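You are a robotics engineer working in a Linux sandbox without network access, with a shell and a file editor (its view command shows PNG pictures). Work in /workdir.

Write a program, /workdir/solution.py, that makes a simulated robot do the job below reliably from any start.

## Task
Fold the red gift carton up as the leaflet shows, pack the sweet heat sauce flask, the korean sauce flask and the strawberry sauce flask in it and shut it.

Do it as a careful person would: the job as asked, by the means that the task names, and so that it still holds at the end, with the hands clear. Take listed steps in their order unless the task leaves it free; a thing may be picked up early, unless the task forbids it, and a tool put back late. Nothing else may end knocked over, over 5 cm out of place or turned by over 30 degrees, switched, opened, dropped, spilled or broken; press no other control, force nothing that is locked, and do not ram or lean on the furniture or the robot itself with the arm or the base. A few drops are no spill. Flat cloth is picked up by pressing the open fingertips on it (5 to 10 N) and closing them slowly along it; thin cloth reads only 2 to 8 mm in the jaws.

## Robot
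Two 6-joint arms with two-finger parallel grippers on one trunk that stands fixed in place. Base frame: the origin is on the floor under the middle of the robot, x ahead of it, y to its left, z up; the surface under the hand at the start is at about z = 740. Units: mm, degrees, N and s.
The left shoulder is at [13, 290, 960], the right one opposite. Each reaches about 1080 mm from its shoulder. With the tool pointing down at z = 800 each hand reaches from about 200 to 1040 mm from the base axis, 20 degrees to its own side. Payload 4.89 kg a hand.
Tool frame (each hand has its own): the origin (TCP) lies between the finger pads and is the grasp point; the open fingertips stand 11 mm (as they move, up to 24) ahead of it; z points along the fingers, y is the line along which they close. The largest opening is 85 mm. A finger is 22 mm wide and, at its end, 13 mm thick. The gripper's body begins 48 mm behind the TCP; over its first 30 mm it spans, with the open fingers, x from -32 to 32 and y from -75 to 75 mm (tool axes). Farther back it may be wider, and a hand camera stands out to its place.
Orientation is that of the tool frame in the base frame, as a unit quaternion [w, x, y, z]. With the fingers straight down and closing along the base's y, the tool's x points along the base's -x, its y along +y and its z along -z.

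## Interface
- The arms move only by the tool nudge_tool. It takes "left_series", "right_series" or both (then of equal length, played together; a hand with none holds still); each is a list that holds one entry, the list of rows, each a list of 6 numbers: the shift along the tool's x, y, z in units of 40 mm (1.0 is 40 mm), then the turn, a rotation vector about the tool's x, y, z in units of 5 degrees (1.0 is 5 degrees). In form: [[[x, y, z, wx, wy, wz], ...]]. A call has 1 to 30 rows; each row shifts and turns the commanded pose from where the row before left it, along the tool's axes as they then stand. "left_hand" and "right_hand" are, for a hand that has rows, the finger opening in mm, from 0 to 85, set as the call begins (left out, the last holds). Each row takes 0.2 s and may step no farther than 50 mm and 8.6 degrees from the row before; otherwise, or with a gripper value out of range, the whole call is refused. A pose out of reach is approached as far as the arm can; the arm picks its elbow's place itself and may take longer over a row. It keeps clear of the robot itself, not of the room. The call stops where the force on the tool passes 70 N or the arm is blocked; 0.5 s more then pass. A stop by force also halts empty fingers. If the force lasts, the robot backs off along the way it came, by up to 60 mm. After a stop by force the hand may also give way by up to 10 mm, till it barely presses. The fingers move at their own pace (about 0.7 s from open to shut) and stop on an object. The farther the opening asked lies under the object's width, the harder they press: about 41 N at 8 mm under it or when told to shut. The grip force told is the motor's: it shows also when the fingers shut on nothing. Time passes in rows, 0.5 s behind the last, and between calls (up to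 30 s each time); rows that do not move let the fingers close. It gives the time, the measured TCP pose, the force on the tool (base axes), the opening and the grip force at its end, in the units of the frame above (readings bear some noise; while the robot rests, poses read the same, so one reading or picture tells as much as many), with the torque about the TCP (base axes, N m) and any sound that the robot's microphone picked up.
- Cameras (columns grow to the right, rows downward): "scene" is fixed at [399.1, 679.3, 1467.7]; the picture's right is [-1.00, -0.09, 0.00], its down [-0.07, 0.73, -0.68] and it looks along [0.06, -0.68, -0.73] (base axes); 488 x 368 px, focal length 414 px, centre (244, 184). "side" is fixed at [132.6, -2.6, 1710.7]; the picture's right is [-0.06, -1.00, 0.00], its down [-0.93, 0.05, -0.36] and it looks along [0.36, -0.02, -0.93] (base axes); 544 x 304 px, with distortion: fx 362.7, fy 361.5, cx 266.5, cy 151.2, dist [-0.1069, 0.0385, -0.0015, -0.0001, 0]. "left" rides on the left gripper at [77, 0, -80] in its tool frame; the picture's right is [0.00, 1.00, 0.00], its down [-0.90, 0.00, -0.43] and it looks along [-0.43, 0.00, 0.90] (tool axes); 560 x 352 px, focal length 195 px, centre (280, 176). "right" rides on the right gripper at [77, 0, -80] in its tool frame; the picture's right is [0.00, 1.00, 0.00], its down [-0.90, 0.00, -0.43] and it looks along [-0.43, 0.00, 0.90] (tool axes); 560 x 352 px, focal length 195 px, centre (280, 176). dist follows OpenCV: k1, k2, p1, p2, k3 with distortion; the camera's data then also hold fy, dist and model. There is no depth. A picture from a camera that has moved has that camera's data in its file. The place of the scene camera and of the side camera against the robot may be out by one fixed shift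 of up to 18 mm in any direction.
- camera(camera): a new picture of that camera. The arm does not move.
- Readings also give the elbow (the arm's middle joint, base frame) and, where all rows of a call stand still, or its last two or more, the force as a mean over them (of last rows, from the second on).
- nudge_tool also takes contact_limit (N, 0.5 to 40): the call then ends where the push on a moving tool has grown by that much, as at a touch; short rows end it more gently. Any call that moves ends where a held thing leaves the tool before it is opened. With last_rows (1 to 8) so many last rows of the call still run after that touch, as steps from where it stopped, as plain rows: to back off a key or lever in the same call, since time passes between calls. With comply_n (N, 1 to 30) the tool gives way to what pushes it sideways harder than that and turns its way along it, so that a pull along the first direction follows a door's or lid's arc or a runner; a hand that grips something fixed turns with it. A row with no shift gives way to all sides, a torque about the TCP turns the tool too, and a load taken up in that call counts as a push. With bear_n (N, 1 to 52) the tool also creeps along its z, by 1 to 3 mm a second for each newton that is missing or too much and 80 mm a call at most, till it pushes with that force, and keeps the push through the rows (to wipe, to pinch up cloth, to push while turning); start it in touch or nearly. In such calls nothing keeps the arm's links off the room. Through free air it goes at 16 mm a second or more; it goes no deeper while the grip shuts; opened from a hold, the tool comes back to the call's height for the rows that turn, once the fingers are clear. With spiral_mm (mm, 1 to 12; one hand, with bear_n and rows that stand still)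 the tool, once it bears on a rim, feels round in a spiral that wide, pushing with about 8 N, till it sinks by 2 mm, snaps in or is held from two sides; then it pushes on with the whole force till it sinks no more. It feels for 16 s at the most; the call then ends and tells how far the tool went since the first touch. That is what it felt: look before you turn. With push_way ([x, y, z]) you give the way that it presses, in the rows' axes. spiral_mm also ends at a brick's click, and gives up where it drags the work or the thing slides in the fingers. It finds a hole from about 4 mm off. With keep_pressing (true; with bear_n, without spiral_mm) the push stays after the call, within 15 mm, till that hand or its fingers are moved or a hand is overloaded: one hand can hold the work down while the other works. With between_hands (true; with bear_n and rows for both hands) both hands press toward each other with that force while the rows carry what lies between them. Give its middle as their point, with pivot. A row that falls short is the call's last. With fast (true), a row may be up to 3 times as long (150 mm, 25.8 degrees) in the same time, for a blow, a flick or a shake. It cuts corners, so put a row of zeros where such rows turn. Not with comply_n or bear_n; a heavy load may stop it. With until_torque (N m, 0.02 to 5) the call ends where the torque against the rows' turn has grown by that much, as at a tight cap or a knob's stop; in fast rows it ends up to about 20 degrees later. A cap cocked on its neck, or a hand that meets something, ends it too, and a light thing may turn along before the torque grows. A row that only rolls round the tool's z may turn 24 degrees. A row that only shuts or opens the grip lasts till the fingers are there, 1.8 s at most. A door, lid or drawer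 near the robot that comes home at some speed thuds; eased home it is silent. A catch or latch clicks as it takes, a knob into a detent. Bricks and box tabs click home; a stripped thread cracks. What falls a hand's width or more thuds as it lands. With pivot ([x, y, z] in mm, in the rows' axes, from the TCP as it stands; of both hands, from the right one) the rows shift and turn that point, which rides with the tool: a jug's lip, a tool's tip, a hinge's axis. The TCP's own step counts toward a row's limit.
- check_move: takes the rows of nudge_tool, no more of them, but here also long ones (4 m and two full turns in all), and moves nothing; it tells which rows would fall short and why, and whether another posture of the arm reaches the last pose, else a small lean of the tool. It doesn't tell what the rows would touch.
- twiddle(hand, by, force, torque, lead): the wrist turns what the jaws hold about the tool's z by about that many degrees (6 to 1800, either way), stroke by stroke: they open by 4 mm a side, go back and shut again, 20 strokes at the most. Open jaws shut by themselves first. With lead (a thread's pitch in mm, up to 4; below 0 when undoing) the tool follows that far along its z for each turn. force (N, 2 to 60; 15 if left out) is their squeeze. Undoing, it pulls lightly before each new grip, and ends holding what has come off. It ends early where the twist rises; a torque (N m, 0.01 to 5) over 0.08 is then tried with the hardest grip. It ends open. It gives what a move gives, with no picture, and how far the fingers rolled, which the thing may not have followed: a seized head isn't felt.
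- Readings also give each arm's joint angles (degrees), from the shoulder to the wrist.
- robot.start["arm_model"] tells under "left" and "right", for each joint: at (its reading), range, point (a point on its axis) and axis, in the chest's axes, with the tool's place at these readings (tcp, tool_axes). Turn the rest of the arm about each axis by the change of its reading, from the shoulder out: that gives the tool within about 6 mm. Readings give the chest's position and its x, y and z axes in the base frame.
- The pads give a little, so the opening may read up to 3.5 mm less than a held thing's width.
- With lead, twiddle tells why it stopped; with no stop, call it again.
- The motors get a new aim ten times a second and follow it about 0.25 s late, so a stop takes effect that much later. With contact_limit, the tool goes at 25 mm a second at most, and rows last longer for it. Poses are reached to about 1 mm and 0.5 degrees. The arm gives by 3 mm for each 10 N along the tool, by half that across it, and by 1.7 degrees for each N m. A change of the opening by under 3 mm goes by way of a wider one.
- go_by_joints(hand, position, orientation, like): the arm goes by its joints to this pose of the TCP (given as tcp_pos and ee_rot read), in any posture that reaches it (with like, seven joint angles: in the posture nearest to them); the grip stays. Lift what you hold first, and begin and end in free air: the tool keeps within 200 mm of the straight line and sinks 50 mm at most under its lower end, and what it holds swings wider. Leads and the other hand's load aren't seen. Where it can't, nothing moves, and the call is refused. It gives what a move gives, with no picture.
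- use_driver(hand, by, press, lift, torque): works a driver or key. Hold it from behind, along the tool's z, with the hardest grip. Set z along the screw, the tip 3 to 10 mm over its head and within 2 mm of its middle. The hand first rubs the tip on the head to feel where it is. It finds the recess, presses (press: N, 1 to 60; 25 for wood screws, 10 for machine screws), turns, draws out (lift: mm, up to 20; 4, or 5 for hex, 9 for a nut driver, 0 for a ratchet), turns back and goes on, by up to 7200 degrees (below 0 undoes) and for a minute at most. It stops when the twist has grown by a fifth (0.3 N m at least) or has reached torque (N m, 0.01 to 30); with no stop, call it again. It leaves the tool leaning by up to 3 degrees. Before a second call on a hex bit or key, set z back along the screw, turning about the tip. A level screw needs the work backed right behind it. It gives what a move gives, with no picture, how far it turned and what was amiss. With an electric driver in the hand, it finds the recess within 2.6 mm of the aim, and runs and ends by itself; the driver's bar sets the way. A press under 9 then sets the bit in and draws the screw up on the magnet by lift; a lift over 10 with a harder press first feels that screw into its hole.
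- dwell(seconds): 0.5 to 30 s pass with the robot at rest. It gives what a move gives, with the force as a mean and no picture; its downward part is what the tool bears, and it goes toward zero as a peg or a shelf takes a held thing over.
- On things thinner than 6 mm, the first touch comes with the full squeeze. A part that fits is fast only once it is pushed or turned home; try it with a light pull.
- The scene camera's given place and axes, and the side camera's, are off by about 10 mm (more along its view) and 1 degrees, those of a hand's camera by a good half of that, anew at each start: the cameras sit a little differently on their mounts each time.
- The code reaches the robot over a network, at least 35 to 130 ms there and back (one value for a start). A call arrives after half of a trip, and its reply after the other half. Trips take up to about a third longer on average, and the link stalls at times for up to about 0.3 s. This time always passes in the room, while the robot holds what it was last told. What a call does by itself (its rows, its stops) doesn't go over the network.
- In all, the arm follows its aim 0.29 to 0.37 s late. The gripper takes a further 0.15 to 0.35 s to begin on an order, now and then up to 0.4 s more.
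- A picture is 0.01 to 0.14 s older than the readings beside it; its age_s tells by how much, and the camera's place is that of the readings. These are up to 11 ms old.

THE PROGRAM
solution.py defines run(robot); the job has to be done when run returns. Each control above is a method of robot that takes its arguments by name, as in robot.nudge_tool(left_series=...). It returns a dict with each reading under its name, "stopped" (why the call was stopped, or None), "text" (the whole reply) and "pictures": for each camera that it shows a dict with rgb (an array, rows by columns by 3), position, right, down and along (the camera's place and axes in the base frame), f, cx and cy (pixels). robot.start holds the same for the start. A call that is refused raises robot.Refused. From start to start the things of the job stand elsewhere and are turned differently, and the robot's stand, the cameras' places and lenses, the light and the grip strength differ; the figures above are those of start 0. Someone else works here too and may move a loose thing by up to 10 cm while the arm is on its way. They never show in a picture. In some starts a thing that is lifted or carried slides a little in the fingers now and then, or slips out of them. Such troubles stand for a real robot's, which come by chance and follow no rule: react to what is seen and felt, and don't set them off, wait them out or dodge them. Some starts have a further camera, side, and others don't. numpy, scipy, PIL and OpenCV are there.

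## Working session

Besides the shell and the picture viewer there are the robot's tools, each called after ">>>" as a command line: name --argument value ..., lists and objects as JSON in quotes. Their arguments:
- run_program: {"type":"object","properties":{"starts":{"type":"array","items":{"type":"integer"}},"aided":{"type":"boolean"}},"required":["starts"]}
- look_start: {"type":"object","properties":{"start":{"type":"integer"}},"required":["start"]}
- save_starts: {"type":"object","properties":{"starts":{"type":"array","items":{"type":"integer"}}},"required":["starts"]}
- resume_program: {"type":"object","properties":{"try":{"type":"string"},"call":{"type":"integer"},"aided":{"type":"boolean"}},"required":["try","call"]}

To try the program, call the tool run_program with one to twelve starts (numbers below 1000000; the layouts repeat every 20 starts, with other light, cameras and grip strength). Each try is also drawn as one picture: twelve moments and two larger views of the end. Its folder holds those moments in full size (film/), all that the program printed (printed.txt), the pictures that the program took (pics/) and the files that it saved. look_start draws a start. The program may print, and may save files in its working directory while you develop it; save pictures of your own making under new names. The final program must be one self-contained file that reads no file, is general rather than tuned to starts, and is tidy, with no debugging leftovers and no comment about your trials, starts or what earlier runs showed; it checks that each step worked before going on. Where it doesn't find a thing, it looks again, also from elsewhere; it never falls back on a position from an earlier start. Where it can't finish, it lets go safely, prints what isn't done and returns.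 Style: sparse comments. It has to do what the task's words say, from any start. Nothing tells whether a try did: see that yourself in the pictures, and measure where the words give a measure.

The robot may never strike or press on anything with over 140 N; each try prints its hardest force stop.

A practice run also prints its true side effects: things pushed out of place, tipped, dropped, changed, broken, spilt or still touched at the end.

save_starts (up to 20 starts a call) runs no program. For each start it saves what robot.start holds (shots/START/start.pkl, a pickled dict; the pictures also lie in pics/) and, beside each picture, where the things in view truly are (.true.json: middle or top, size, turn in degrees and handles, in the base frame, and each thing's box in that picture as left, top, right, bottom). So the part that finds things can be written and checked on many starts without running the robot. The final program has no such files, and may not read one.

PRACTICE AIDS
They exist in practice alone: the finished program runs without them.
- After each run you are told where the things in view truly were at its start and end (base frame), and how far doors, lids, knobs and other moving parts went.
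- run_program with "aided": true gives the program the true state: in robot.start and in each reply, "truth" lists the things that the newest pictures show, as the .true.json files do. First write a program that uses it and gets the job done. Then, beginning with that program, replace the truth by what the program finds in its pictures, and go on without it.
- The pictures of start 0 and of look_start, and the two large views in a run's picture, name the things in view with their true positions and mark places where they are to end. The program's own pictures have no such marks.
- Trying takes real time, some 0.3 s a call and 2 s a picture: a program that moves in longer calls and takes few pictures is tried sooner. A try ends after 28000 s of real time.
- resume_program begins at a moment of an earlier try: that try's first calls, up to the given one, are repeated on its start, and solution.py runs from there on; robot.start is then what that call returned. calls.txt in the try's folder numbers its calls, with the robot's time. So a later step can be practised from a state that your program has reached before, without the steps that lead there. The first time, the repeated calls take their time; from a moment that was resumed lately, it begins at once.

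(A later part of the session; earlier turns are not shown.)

>>> run_program --starts '[21,27,38,33]' --aided true

```text
start 21: the program ran to its end; ended at 620 s after 443 calls; force stops 0; side effects: none; picture: runs/041_start21/film.png
truly, at the start (base frame, mm): red gift carton middle [325.0, 329.0, 741.0], turned -74.0 degrees; sweet heat sauce flask middle [464.0, -120.0, 752.0], turned 74.0 degrees; red gift carton inside top [328.0, 330.0, 743.0], turned -74.0 degrees; korean sauce flask middle [387.0, -93.0, 752.0], turned 67.0 degrees; strawberry sauce flask middle [309.0, -66.0, 752.0], turned 73.0 degrees; red gift carton tuck flap middle [569.0, 398.0, 741.0], turned to -0.0 degrees (shut 90.0, open 0.0); red gift carton left lid wing middle [463.0, 470.0, 741.0], turned to 0.0 degrees (shut 90.0, open 0.0); gift carton leaflet middle [717.0, -50.0, 873.0], turned -93.0 degrees; red gift carton lid middle [490.0, 376.0, 741.0], turned to -0.0 degrees (shut 90.0, open 0.0); red gift carton left back ear middle [379.0, 451.0, 741.0], turned to 0.0 degrees (shut 90.0, open 0.0); red gift carton back wall middle [408.0, 353.0, 741.0], turned to -0.0 degrees (shut 90.0, open 0.0); red gift carton right lid wing middle [516.0, 281.0, 741.0], turned to 0.0 degrees (shut 90.0, open 0.0); green napkin middle [714.0, 691.0, 755.0]; cream flask tray middle [386.0, -95.0, 747.0], turned 71.0 degrees; red gift carton right back ear middle [435.0, 253.0, 741.0], turned to 0.0 degrees (shut 90.0, open 0.0); red gift carton left outer wall middle [292.0, 444.0, 741.0], turned to 0.0 degrees (shut 90.0, open 0.0)
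truly, at the end (base frame, mm): red gift carton middle [470.0, 168.0, 741.0], turned -24.0 degrees; sweet heat sauce flask middle [472.0, 174.0, 751.0], turned 155.0 degrees; korean sauce flask middle [477.0, 173.0, 768.0], turned 154.0 degrees; strawberry sauce flask middle [475.0, 174.0, 785.0], turned 153.0 degrees; red gift carton tuck flap middle [523.0, 287.0, 928.0], turned to 3.8 degrees (shut 90.0, open 0.0); red gift carton right lid wing middle [568.0, 207.0, 862.0], turned to 87.8 degrees (shut 90.0, open 0.0); red gift carton lid middle [511.0, 259.0, 853.0], turned to -0.4 degrees (shut 90.0, open 0.0); red gift carton right wall top middle [544.0, 135.0, 813.0], turned to 85.8 degrees (shut 90.0, open 0.0); red gift carton left lid wing middle [421.0, 298.0, 852.0], turned to 0.8 degrees (shut 90.0, open 0.0); red gift carton back wall middle [497.0, 228.0, 774.0], turned to 66.8 degrees (shut 90.0, open 0.0); red gift carton right inner wall middle [540.0, 137.0, 778.0], turned to 93.6 degrees (shut 90.0, open 0.0); red gift carton right outer wall middle [547.0, 134.0, 777.0], turned to 89.5 degrees (shut 90.0, open 0.0); red gift carton left wall top middle [397.0, 201.0, 813.0], turned to 85.2 degrees (shut 90.0, open 0.0); red gift carton left back ear middle [415.0, 241.0, 782.0], turned to 89.3 degrees (shut 90.0, open 0.0); red gift carton front wall middle [448.0, 117.0, 776.0], turned to 83.1 degrees (shut 90.0, open 0.0); red gift carton left inner wall middle [400.0, 199.0, 778.0], turned to 94.2 degrees (shut 90.0, open 0.0)
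truly, parts that move: red gift carton tuck flap turns from 90 (shut) to 0 (open) degrees: -0 at the start, -16.2 to 61.9 on the way, 3.8 at the end; red gift carton left lid wing turns from 90 (shut) to 0 (open) degrees: 0 at the start, 0 to 0.8 on the way, 0.8 at the end; red gift carton lid turns from 90 (shut) to 0 (open) degrees: -0 at the start, -85.5 to 36.3 on the way, -0.4 at the end; red gift carton left back ear turns from 90 (shut) to 0 (open) degrees: 0 at the start, -78.8 to 148.3 on the way, 89.3 at the end; red gift carton back wall turns from 90 (shut) to 0 (open) degrees: -0 at the start, -0.1 to 166.2 on the way, 66.8 at the end; red gift carton right lid wing turns from 90 (shut) to 0 (open) degrees: 0 at the start, 0 to 169.7 on the way, 87.8 at the end; red gift carton right back ear turns from 90 (shut) to 0 (open) degrees: 0 at the start, -78.8 to 146 on the way, 89.3 at the end; red gift carton left outer wall turns from 90 (shut) to 0 (open) degrees: 0 at the start, -0.2 to 90.4 on the way, 89.5 at the end

start 27: the program ran to its end; ended at 459 s after 328 calls; force stops 0; side effects: gift box is still touched; gift box right roll is still touched; picture: runs/041_start27/film.png
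truly, at the start (base frame, mm): red gift carton middle [403.0, 247.0, 741.0], turned -81.0 degrees; sweet heat sauce flask middle [509.0, -207.0, 752.0], turned 54.0 degrees; red gift carton inside top [407.0, 248.0, 743.0], turned -81.0 degrees; korean sauce flask middle [445.0, -155.0, 752.0], turned 47.0 degrees; strawberry sauce flask middle [381.0, -103.0, 752.0], turned 53.0 degrees; gift carton leaflet middle [716.0, -97.0, 873.0], turned -89.0 degrees; red gift carton back wall middle [489.0, 260.0, 741.0], turned to -0.0 degrees (shut 90.0, open 0.0); cream flask tray middle [443.0, -157.0, 747.0], turned 51.0 degrees; red gift carton lid middle [573.0, 274.0, 741.0], turned to -0.0 degrees (shut 90.0, open 0.0); red gift carton right back ear middle [503.0, 159.0, 741.0], turned to 0.0 degrees (shut 90.0, open 0.0); red gift carton left back ear middle [471.0, 362.0, 741.0], turned to 0.0 degrees (shut 90.0, open 0.0); red gift carton right lid wing middle [587.0, 176.0, 741.0], turned to 0.0 degrees (shut 90.0, open 0.0); red gift carton left lid wing middle [557.0, 370.0, 741.0], turned to 0.0 degrees (shut 90.0, open 0.0); red gift carton right outer wall middle [421.0, 129.0, 741.0], turned to 0.0 degrees (shut 90.0, open 0.0); red gift carton tuck flap middle [654.0, 286.0, 741.0], turned to -0.0 degrees (shut 90.0, open 0.0); red gift carton left outer wall middle [384.0, 365.0, 741.0], turned to 0.0 degrees (shut 90.0, open 0.0)
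truly, at the end (base frame, mm): red gift carton middle [529.0, 258.0, 741.0], turned -87.0 degrees; sweet heat sauce flask middle [509.0, -207.0, 752.0], turned 54.0 degrees; red gift carton inside top [533.0, 258.0, 743.0], turned -87.0 degrees; korean sauce flask middle [445.0, -155.0, 752.0], turned 47.0 degrees; strawberry sauce flask middle [381.0, -103.0, 752.0], turned 53.0 degrees; red gift carton right outer wall middle [534.0, 175.0, 777.0], turned to 89.6 degrees (shut 90.0, open 0.0); red gift carton right inner wall middle [534.0, 182.0, 780.0], turned to 103.8 degrees (shut 90.0, open 0.0); red gift carton right back ear middle [569.0, 180.0, 779.0], turned to 89.4 degrees (shut 90.0, open 0.0); red gift carton right wall top middle [534.0, 178.0, 813.0], turned to 75.5 degrees (shut 90.0, open 0.0); red gift carton right front ear middle [499.0, 176.0, 779.0], turned to 89.4 degrees (shut 90.0, open 0.0); red gift carton left back ear middle [559.0, 345.0, 779.0], turned to 78.0 degrees (shut 90.0, open 0.0); red gift carton left front ear middle [489.0, 342.0, 779.0], turned to 75.4 degrees (shut 90.0, open 0.0); red gift carton back wall middle [587.0, 261.0, 777.0], turned to 80.5 degrees (shut 90.0, open 0.0); red gift carton front wall middle [472.0, 255.0, 776.0], turned to 80.5 degrees (shut 90.0, open 0.0); red gift carton left outer wall middle [523.0, 370.0, 762.0], turned to 35.6 degrees (shut 90.0, open 0.0); red gift carton left wall top middle [521.0, 402.0, 785.0], turned to 1.2 degrees (shut 90.0, open 0.0)
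truly, parts that move: red gift carton back wall turns from 90 (shut) to 0 (open) degrees: -0 at the start, -0.1 to 166.3 on the way, 80.5 at the end; red gift carton lid turns from 90 (shut) to 0 (open) degrees: -0 at the start, -86.3 to 5.6 on the way, -46.1 at the end; red gift carton right back ear turns from 90 (shut) to 0 (open) degrees: 0 at the start, -78.8 to 146.1 on the way, 89.4 at the end; red gift carton left back ear turns from 90 (shut) to 0 (open) degrees: 0 at the start, -78.8 to 147.9 on the way, 78 at the end; red gift carton right lid wing turns from 90 (shut) to 0 (open) degrees: 0 at the start, 0 to 0 on the way, 0 at the end; red gift carton left lid wing turns from 90 (shut) to 0 (open) degrees: 0 at the start, 0 to 0 on the way, 0 at the end; red gift carton right outer wall turns from 90 (shut) to 0 (open) degrees: 0 at the start, -1.7 to 91.8 on the way, 89.6 at the end; red gift carton tuck flap turns from 90 (shut) to 0 (open) degrees: -0 at the start, -16.9 to 63.2 on the way, 1.8 at the end

start 38: the program ran to its end; ended at 448 s after 327 calls; force stops 0; side effects: gift box is still touched; gift box right roll is still touched; picture: runs/041_start38/film.png
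truly, at the start (base frame, mm): red gift carton middle [575.0, 229.0, 741.0], turned -63.0 degrees; sweet heat sauce flask middle [484.0, -228.0, 752.0], turned -56.0 degrees; red gift carton inside top [579.0, 231.0, 743.0], turned -63.0 degrees; korean sauce flask middle [554.0, -185.0, 752.0], turned -63.0 degrees; strawberry sauce flask middle [624.0, -142.0, 752.0], turned -57.0 degrees; cream flask tray middle [552.0, -183.0, 747.0], turned -59.0 degrees; red gift carton left outer wall middle [521.0, 335.0, 741.0], turned to 0.0 degrees (shut 90.0, open 0.0); red gift carton front wall middle [498.0, 190.0, 741.0], turned to -0.0 degrees (shut 90.0, open 0.0); red gift carton left front ear middle [452.0, 282.0, 741.0], turned to -0.0 degrees (shut 90.0, open 0.0); red gift carton back wall middle [653.0, 269.0, 741.0], turned to -0.0 degrees (shut 90.0, open 0.0); red gift carton left back ear middle [605.0, 359.0, 741.0], turned to 0.0 degrees (shut 90.0, open 0.0); red gift carton left wall top middle [503.0, 370.0, 741.0], turned to -0.0 degrees (shut 90.0, open 0.0); red gift carton left inner wall middle [486.0, 403.0, 741.0], turned to -0.0 degrees (shut 90.0, open 0.0); red gift carton right outer wall middle [629.0, 123.0, 741.0], turned to 0.0 degrees (shut 90.0, open 0.0); red gift carton right front ear middle [545.0, 99.0, 741.0], turned to -0.0 degrees (shut 90.0, open 0.0); red gift carton right back ear middle [698.0, 176.0, 741.0], turned to 0.0 degrees (shut 90.0, open 0.0)
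truly, at the end (base frame, mm): red gift carton middle [541.0, 248.0, 741.0], turned -86.0 degrees; sweet heat sauce flask middle [484.0, -228.0, 752.0], turned -56.0 degrees; red gift carton inside top [545.0, 248.0, 743.0], turned -86.0 degrees; korean sauce flask middle [554.0, -185.0, 752.0], turned -63.0 degrees; strawberry sauce flask middle [624.0, -142.0, 752.0], turned -57.0 degrees; red gift carton right outer wall middle [547.0, 164.0, 777.0], turned to 89.7 degrees (shut 90.0, open 0.0); red gift carton right inner wall middle [547.0, 171.0, 780.0], turned to 109.0 degrees (shut 90.0, open 0.0); red gift carton right back ear middle [581.0, 170.0, 779.0], turned to 89.4 degrees (shut 90.0, open 0.0); red gift carton right wall top middle [547.0, 168.0, 814.0], turned to 69.7 degrees (shut 90.0, open 0.0); red gift carton right front ear middle [512.0, 165.0, 779.0], turned to 89.4 degrees (shut 90.0, open 0.0); red gift carton left front ear middle [500.0, 330.0, 779.0], turned to 76.6 degrees (shut 90.0, open 0.0); red gift carton left back ear middle [570.0, 335.0, 779.0], turned to 76.0 degrees (shut 90.0, open 0.0); red gift carton front wall middle [484.0, 243.0, 776.0], turned to 80.5 degrees (shut 90.0, open 0.0); red gift carton back wall middle [598.0, 252.0, 777.0], turned to 80.5 degrees (shut 90.0, open 0.0); red gift carton left outer wall middle [533.0, 360.0, 761.0], turned to 33.9 degrees (shut 90.0, open 0.0); red gift carton left wall top middle [531.0, 392.0, 783.0], turned to 1.2 degrees (shut 90.0, open 0.0)
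truly, parts that move: red gift carton left outer wall turns from 90 (shut) to 0 (open) degrees: 0 at the start, -0.2 to 44.1 on the way, 33.9 at the end; red gift carton front wall turns from 90 (shut) to 0 (open) degrees: -0 at the start, -0 to 166.1 on the way, 80.5 at the end; red gift carton left front ear turns from 90 (shut) to 0 (open) degrees: -0 at the start, -78.8 to 149.6 on the way, 76.6 at the end; red gift carton back wall turns from 90 (shut) to 0 (open) degrees: -0 at the start, -0 to 166.4 on the way, 80.5 at the end; red gift carton left back ear turns from 90 (shut) to 0 (open) degrees: 0 at the start, -78.8 to 147.1 on the way, 76 at the end; red gift carton left wall top turns from 90 (shut) to 0 (open) degrees: -0 at the start, -0 to 12.1 on the way, 1.2 at the end; red gift carton left inner wall turns from 90 (shut) to 0 (open) degrees: -0 at the start, -0.1 to 57 on the way, 27 at the end; red gift carton right outer wall turns from 90 (shut) to 0 (open) degrees: 0 at the start, -8.3 to 90.5 on the way, 89.7 at the end

start 33: the program ran to its end; ended at 490 s after 360 calls; force stops 0; side effects: gift box is still touched; gift box right roll is still touched; picture: runs/041_start33/film.png
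truly, at the start (base frame, mm): red gift carton middle [514.0, 301.0, 741.0], turned 8.0 degrees; sweet heat sauce flask middle [552.0, -7.0, 752.0], turned 78.0 degrees; red gift carton inside top [514.0, 305.0, 743.0], turned 8.0 degrees; korean sauce flask middle [473.0, 14.0, 752.0], turned 71.0 degrees; strawberry sauce flask middle [393.0, 36.0, 752.0], turned 77.0 degrees; gift carton leaflet middle [752.0, -62.0, 873.0], turned -95.0 degrees; cream flask tray middle [472.0, 12.0, 747.0], turned 75.0 degrees; red gift carton front wall middle [526.0, 215.0, 741.0], turned to -0.0 degrees (shut 90.0, open 0.0); red gift carton back wall middle [502.0, 387.0, 741.0], turned to -0.0 degrees (shut 90.0, open 0.0); red gift carton lid middle [491.0, 472.0, 741.0], turned to -0.0 degrees (shut 90.0, open 0.0); red gift carton right front ear middle [628.0, 230.0, 741.0], turned to -0.0 degrees (shut 90.0, open 0.0); red gift carton right back ear middle [604.0, 399.0, 741.0], turned to 0.0 degrees (shut 90.0, open 0.0); red gift carton left back ear middle [401.0, 372.0, 741.0], turned to 0.0 degrees (shut 90.0, open 0.0); red gift carton left front ear middle [424.0, 202.0, 741.0], turned to -0.0 degrees (shut 90.0, open 0.0); red gift carton right lid wing middle [588.0, 484.0, 741.0], turned to 0.0 degrees (shut 90.0, open 0.0); red gift carton left lid wing middle [394.0, 458.0, 741.0], turned to 0.0 degrees (shut 90.0, open 0.0)
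truly, at the end (base frame, mm): red gift carton middle [518.0, 364.0, 741.0], turned -81.0 degrees; sweet heat sauce flask middle [552.0, -7.0, 752.0], turned 78.0 degrees; red gift carton inside top [521.0, 364.0, 743.0], turned -81.0 degrees; korean sauce flask middle [473.0, 14.0, 752.0], turned 71.0 degrees; strawberry sauce flask middle [393.0, 36.0, 752.0], turned 77.0 degrees; red gift carton right outer wall middle [531.0, 281.0, 777.0], turned to 89.6 degrees (shut 90.0, open 0.0); red gift carton right inner wall middle [530.0, 288.0, 780.0], turned to 104.1 degrees (shut 90.0, open 0.0); red gift carton right back ear middle [565.0, 290.0, 779.0], turned to 89.4 degrees (shut 90.0, open 0.0); red gift carton right wall top middle [530.0, 284.0, 813.0], turned to 75.1 degrees (shut 90.0, open 0.0); red gift carton right front ear middle [496.0, 279.0, 779.0], turned to 89.4 degrees (shut 90.0, open 0.0); red gift carton left front ear middle [469.0, 442.0, 779.0], turned to 77.0 degrees (shut 90.0, open 0.0); red gift carton left back ear middle [539.0, 453.0, 779.0], turned to 78.5 degrees (shut 90.0, open 0.0); red gift carton front wall middle [461.0, 354.0, 776.0], turned to 80.5 degrees (shut 90.0, open 0.0); red gift carton back wall middle [574.0, 373.0, 777.0], turned to 80.2 degrees (shut 90.0, open 0.0); red gift carton left outer wall middle [500.0, 475.0, 762.0], turned to 34.8 degrees (shut 90.0, open 0.0); red gift carton left wall top middle [495.0, 506.0, 784.0], turned to 1.2 degrees (shut 90.0, open 0.0)
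truly, parts that move: red gift carton front wall turns from 90 (shut) to 0 (open) degrees: -0 at the start, -0.1 to 166.1 on the way, 80.5 at the end; red gift carton back wall turns from 90 (shut) to 0 (open) degrees: -0 at the start, -0.1 to 166.4 on the way, 80.2 at the end; red gift carton lid turns from 90 (shut) to 0 (open) degrees: -0 at the start, -86.3 to 5.7 on the way, -48.4 at the end; red gift carton right front ear turns from 90 (shut) to 0 (open) degrees: -0 at the start, -78.8 to 150.2 on the way, 89.4 at the end; red gift carton right back ear turns from 90 (shut) to 0 (open) degrees: 0 at the start, -78.8 to 147.7 on the way, 89.4 at the end; red gift carton left back ear turns from 90 (shut) to 0 (open) degrees: 0 at the start, -78.8 to 149.9 on the way, 78.5 at the end; red gift carton left front ear turns from 90 (shut) to 0 (open) degrees: -0 at the start, -78.8 to 150 on the way, 77 at the end; red gift carton right lid wing turns from 90 (shut) to 0 (open) degrees: 0 at the start, 0 to 0.4 on the way, 0.3 at the end
```

```bash
cd /workdir && for d in runs/041_*; do echo == $d; grep -E "ANG|FAILED|STOP|seated|TXT" $d/log.txt | grep -v -E "left the tool|survey|start" | cut -c1-170; done
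```

```text
== runs/041_start21
ANG drag #17 17.7 [426.0, 268.0, 742.0] -75.0 0 
ANG back #87 108.2 [427.0, 269.0, 742.0] -75.0 0 bw=85 l=-40 rbe=-40 rwt=3 tf=2
ANG drag #101 129.2 [510.0, 257.0, 742.0] -84.0 0 lbe=-40 rbe=-40
ANG front #137 183.3 [514.0, 259.0, 742.0] -84.0 0 bw=81 fw=92 lbe=-36 lfe=-40 lwt=2 l=-40 rfe=-40
ANG left ears #173 239.2 [515.0, 259.0, 742.0] -84.0 0 fw=80 lbe=76 lfe=76 rbe=-36 rfe=-40 rwt=3
seated r [81.9 21.5 44.9] F [ 3.4 -4.6 13.7] g 3.1 | 0 1 -84  bw=81 low=0 rbe=85
seated r [ 82.4 -19.5  44.1] F [-2.8  2.4 13.9] g 3.2 | 0 1 -84  fw=87 rfe=83
ANG right ears #214 305.5 [516.0, 260.0, 742.0] -84.0 0 fw=87 lbe=76 lfe=76 lwt=2 rbe=75 rfe=76
ANG left outer #241 344.9 [517.0, 261.0, 741.0] -84.0 0 bw=77 fw=82 lbe=76 lfe=76 liw=26 low=37 rbe=75 rfe=76
ANG right outer #268 384.7 [518.0, 261.0, 741.0] -84.0 0 bw=74 fw=80 lbe=76 lfe=76 liw=26 low=37 rbe=75 rfe=76 riw=27
   TXT heard: click
   TXT heard: click
ANG slid #363 492.4 [523.0, 236.0, 741.0] -88.0 0 lfe=89 liw=94 low=90 lwt=85 rbe=89 rfe=89 riw=93 row=90 rwt=86
ANG wings #443 620.2 [470.0, 168.0, 741.0] -24.0 0 bw=67 lwt=85 rbe=89 rfe=89 riw=94 rlw=88 row=90 rwt=86 tf=4
FAILED moved
== runs/041_start27
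ANG drag #16 12.8 [415.0, 241.0, 742.0] -77.0 0 
ANG back #86 104.3 [415.0, 241.0, 742.0] -77.0 0 bw=85 l=-41 rbe=-40 rwt=3 tf=2
ANG drag #100 126.0 [517.0, 252.0, 742.0] -84.0 0 lbe=-39 rbe=-39
ANG front #136 180.6 [526.0, 256.0, 742.0] -86.0 0 bw=80 fw=92 lbe=-36 lfe=-40 lwt=2 l=-41 rbe=-36 rfe=-40
ANG left ears #173 238.4 [527.0, 257.0, 742.0] -86.0 0 fw=80 lbe=78 lfe=76 rbe=-36 rfe=-40 rwt=3
seated r [82.9 21.2 44.5] F [ 0.7 -2.1 13.3] g 2.8 | 0 0 -86  bw=82 low=0 rbe=84
seated r [ 83.1 -20.3  44.2] F [-0.7  2.8 13.7] g 2.8 | 0 0 -86  fw=84 rfe=84
ANG right ears #214 305.5 [527.0, 258.0, 742.0] -86.0 0 fw=84 lbe=78 lfe=75 lwt=3 rbe=78 rfe=75
ANG left outer #241 345.6 [529.0, 258.0, 741.0] -86.0 0 bw=79 fw=80 lbe=78 lfe=76 liw=27 low=36 rbe=78 rfe=75
ANG right outer #268 386.1 [529.0, 259.0, 741.0] -86.0 0 bw=76 fw=78 lbe=78 lfe=76 low=36 rbe=78 rfe=75 riw=26 row=37
FAILED no click
== runs/041_start33
ANG drag #16 18.5 [472.0, 389.0, 742.0] 7.0 0 
ANG drag #28 36.5 [491.0, 369.0, 742.0] -28.0 0 
ANG drag #39 50.5 [495.0, 349.0, 742.0] -67.0 0 
ANG drag #50 60.6 [488.0, 350.0, 742.0] -70.0 0 
ANG back #120 151.4 [489.0, 351.0, 742.0] -70.0 0 bw=85 l=-40 rbe=-40 rwt=3 tf=3
ANG drag #133 168.9 [511.0, 358.0, 742.0] -80.0 0 lbe=-40 rbe=-40
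ANG front #169 221.8 [513.0, 360.0, 742.0] -80.0 0 bw=81 fw=92 lbe=-39 lfe=-40 lwt=2 l=-40 rfe=-40
ANG left ears #205 278.1 [515.0, 361.0, 742.0] -80.0 0 fw=80 lbe=79 lfe=77 rbe=-39 rfe=-40 rwt=2
seated r [82.  21.2 45. ] F [ 3.2 -6.7 13.5] g 3.2 | -1 2 -80  bw=80 low=0 rbe=85
seated r [ 82.2 -20.7  44.5] F [-1.3  3.2 13.1] g 2.7 | -1 1 -80  fw=86 rfe=84
ANG right ears #246 344.4 [516.0, 363.0, 742.0] -80.0 0 fw=86 lbe=78 lfe=77 lwt=2 rbe=78 rfe=77
ANG left outer #273 382.6 [517.0, 363.0, 741.0] -80.0 0 bw=78 fw=82 lbe=79 lfe=77 liw=27 l=-48 rbe=78 rfe=77
ANG right outer #300 422.4 [518.0, 364.0, 741.0] -80.0 0 bw=76 fw=80 lbe=79 lfe=77 liw=27 low=35 rbe=78 rfe=77 riw=27
FAILED no click
== runs/041_start38
ANG drag #17 17.3 [538.0, 243.0, 742.0] -82.0 0 
ANG drag #28 27.4 [532.0, 244.0, 742.0] -85.0 0 
ANG back #98 117.2 [534.0, 245.0, 742.0] -85.0 0 bw=85 l=-40 rbe=-40 rwt=3 tf=2
ANG front #136 175.6 [537.0, 246.0, 742.0] -84.0 0 bw=80 fw=92 lbe=-37 lfe=-40 lwt=2 l=-40 rfe=-40
ANG left ears #172 231.8 [539.0, 247.0, 742.0] -85.0 0 fw=80 lbe=76 lfe=77 rbe=-37 rfe=-40 rwt=2
seated r [82.3 20.8 45.1] F [-0.  -5.8 13.4] g 2.9 | 0 0 -85  bw=83 low=0 rbe=84
seated r [ 82.3 -18.6  44.7] F [-1.3  4.6 12.3] g 3.1 | 0 0 -85  fw=88 rfe=84
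ANG right ears #213 299.8 [539.0, 248.0, 742.0] -85.0 0 fw=88 lbe=76 lfe=77 lwt=3 rbe=80 rfe=76
ANG left outer #241 340.0 [540.0, 248.0, 741.0] -85.0 0 bw=78 fw=83 lbe=76 lfe=77 liw=27 l=-48 rbe=80 rfe=76
ANG right outer #268 380.1 [541.0, 248.0, 741.0] -85.0 0 bw=76 fw=80 lbe=76 lfe=77 low=34 rbe=80 rfe=76 riw=26 row=36
FAILED no click
```

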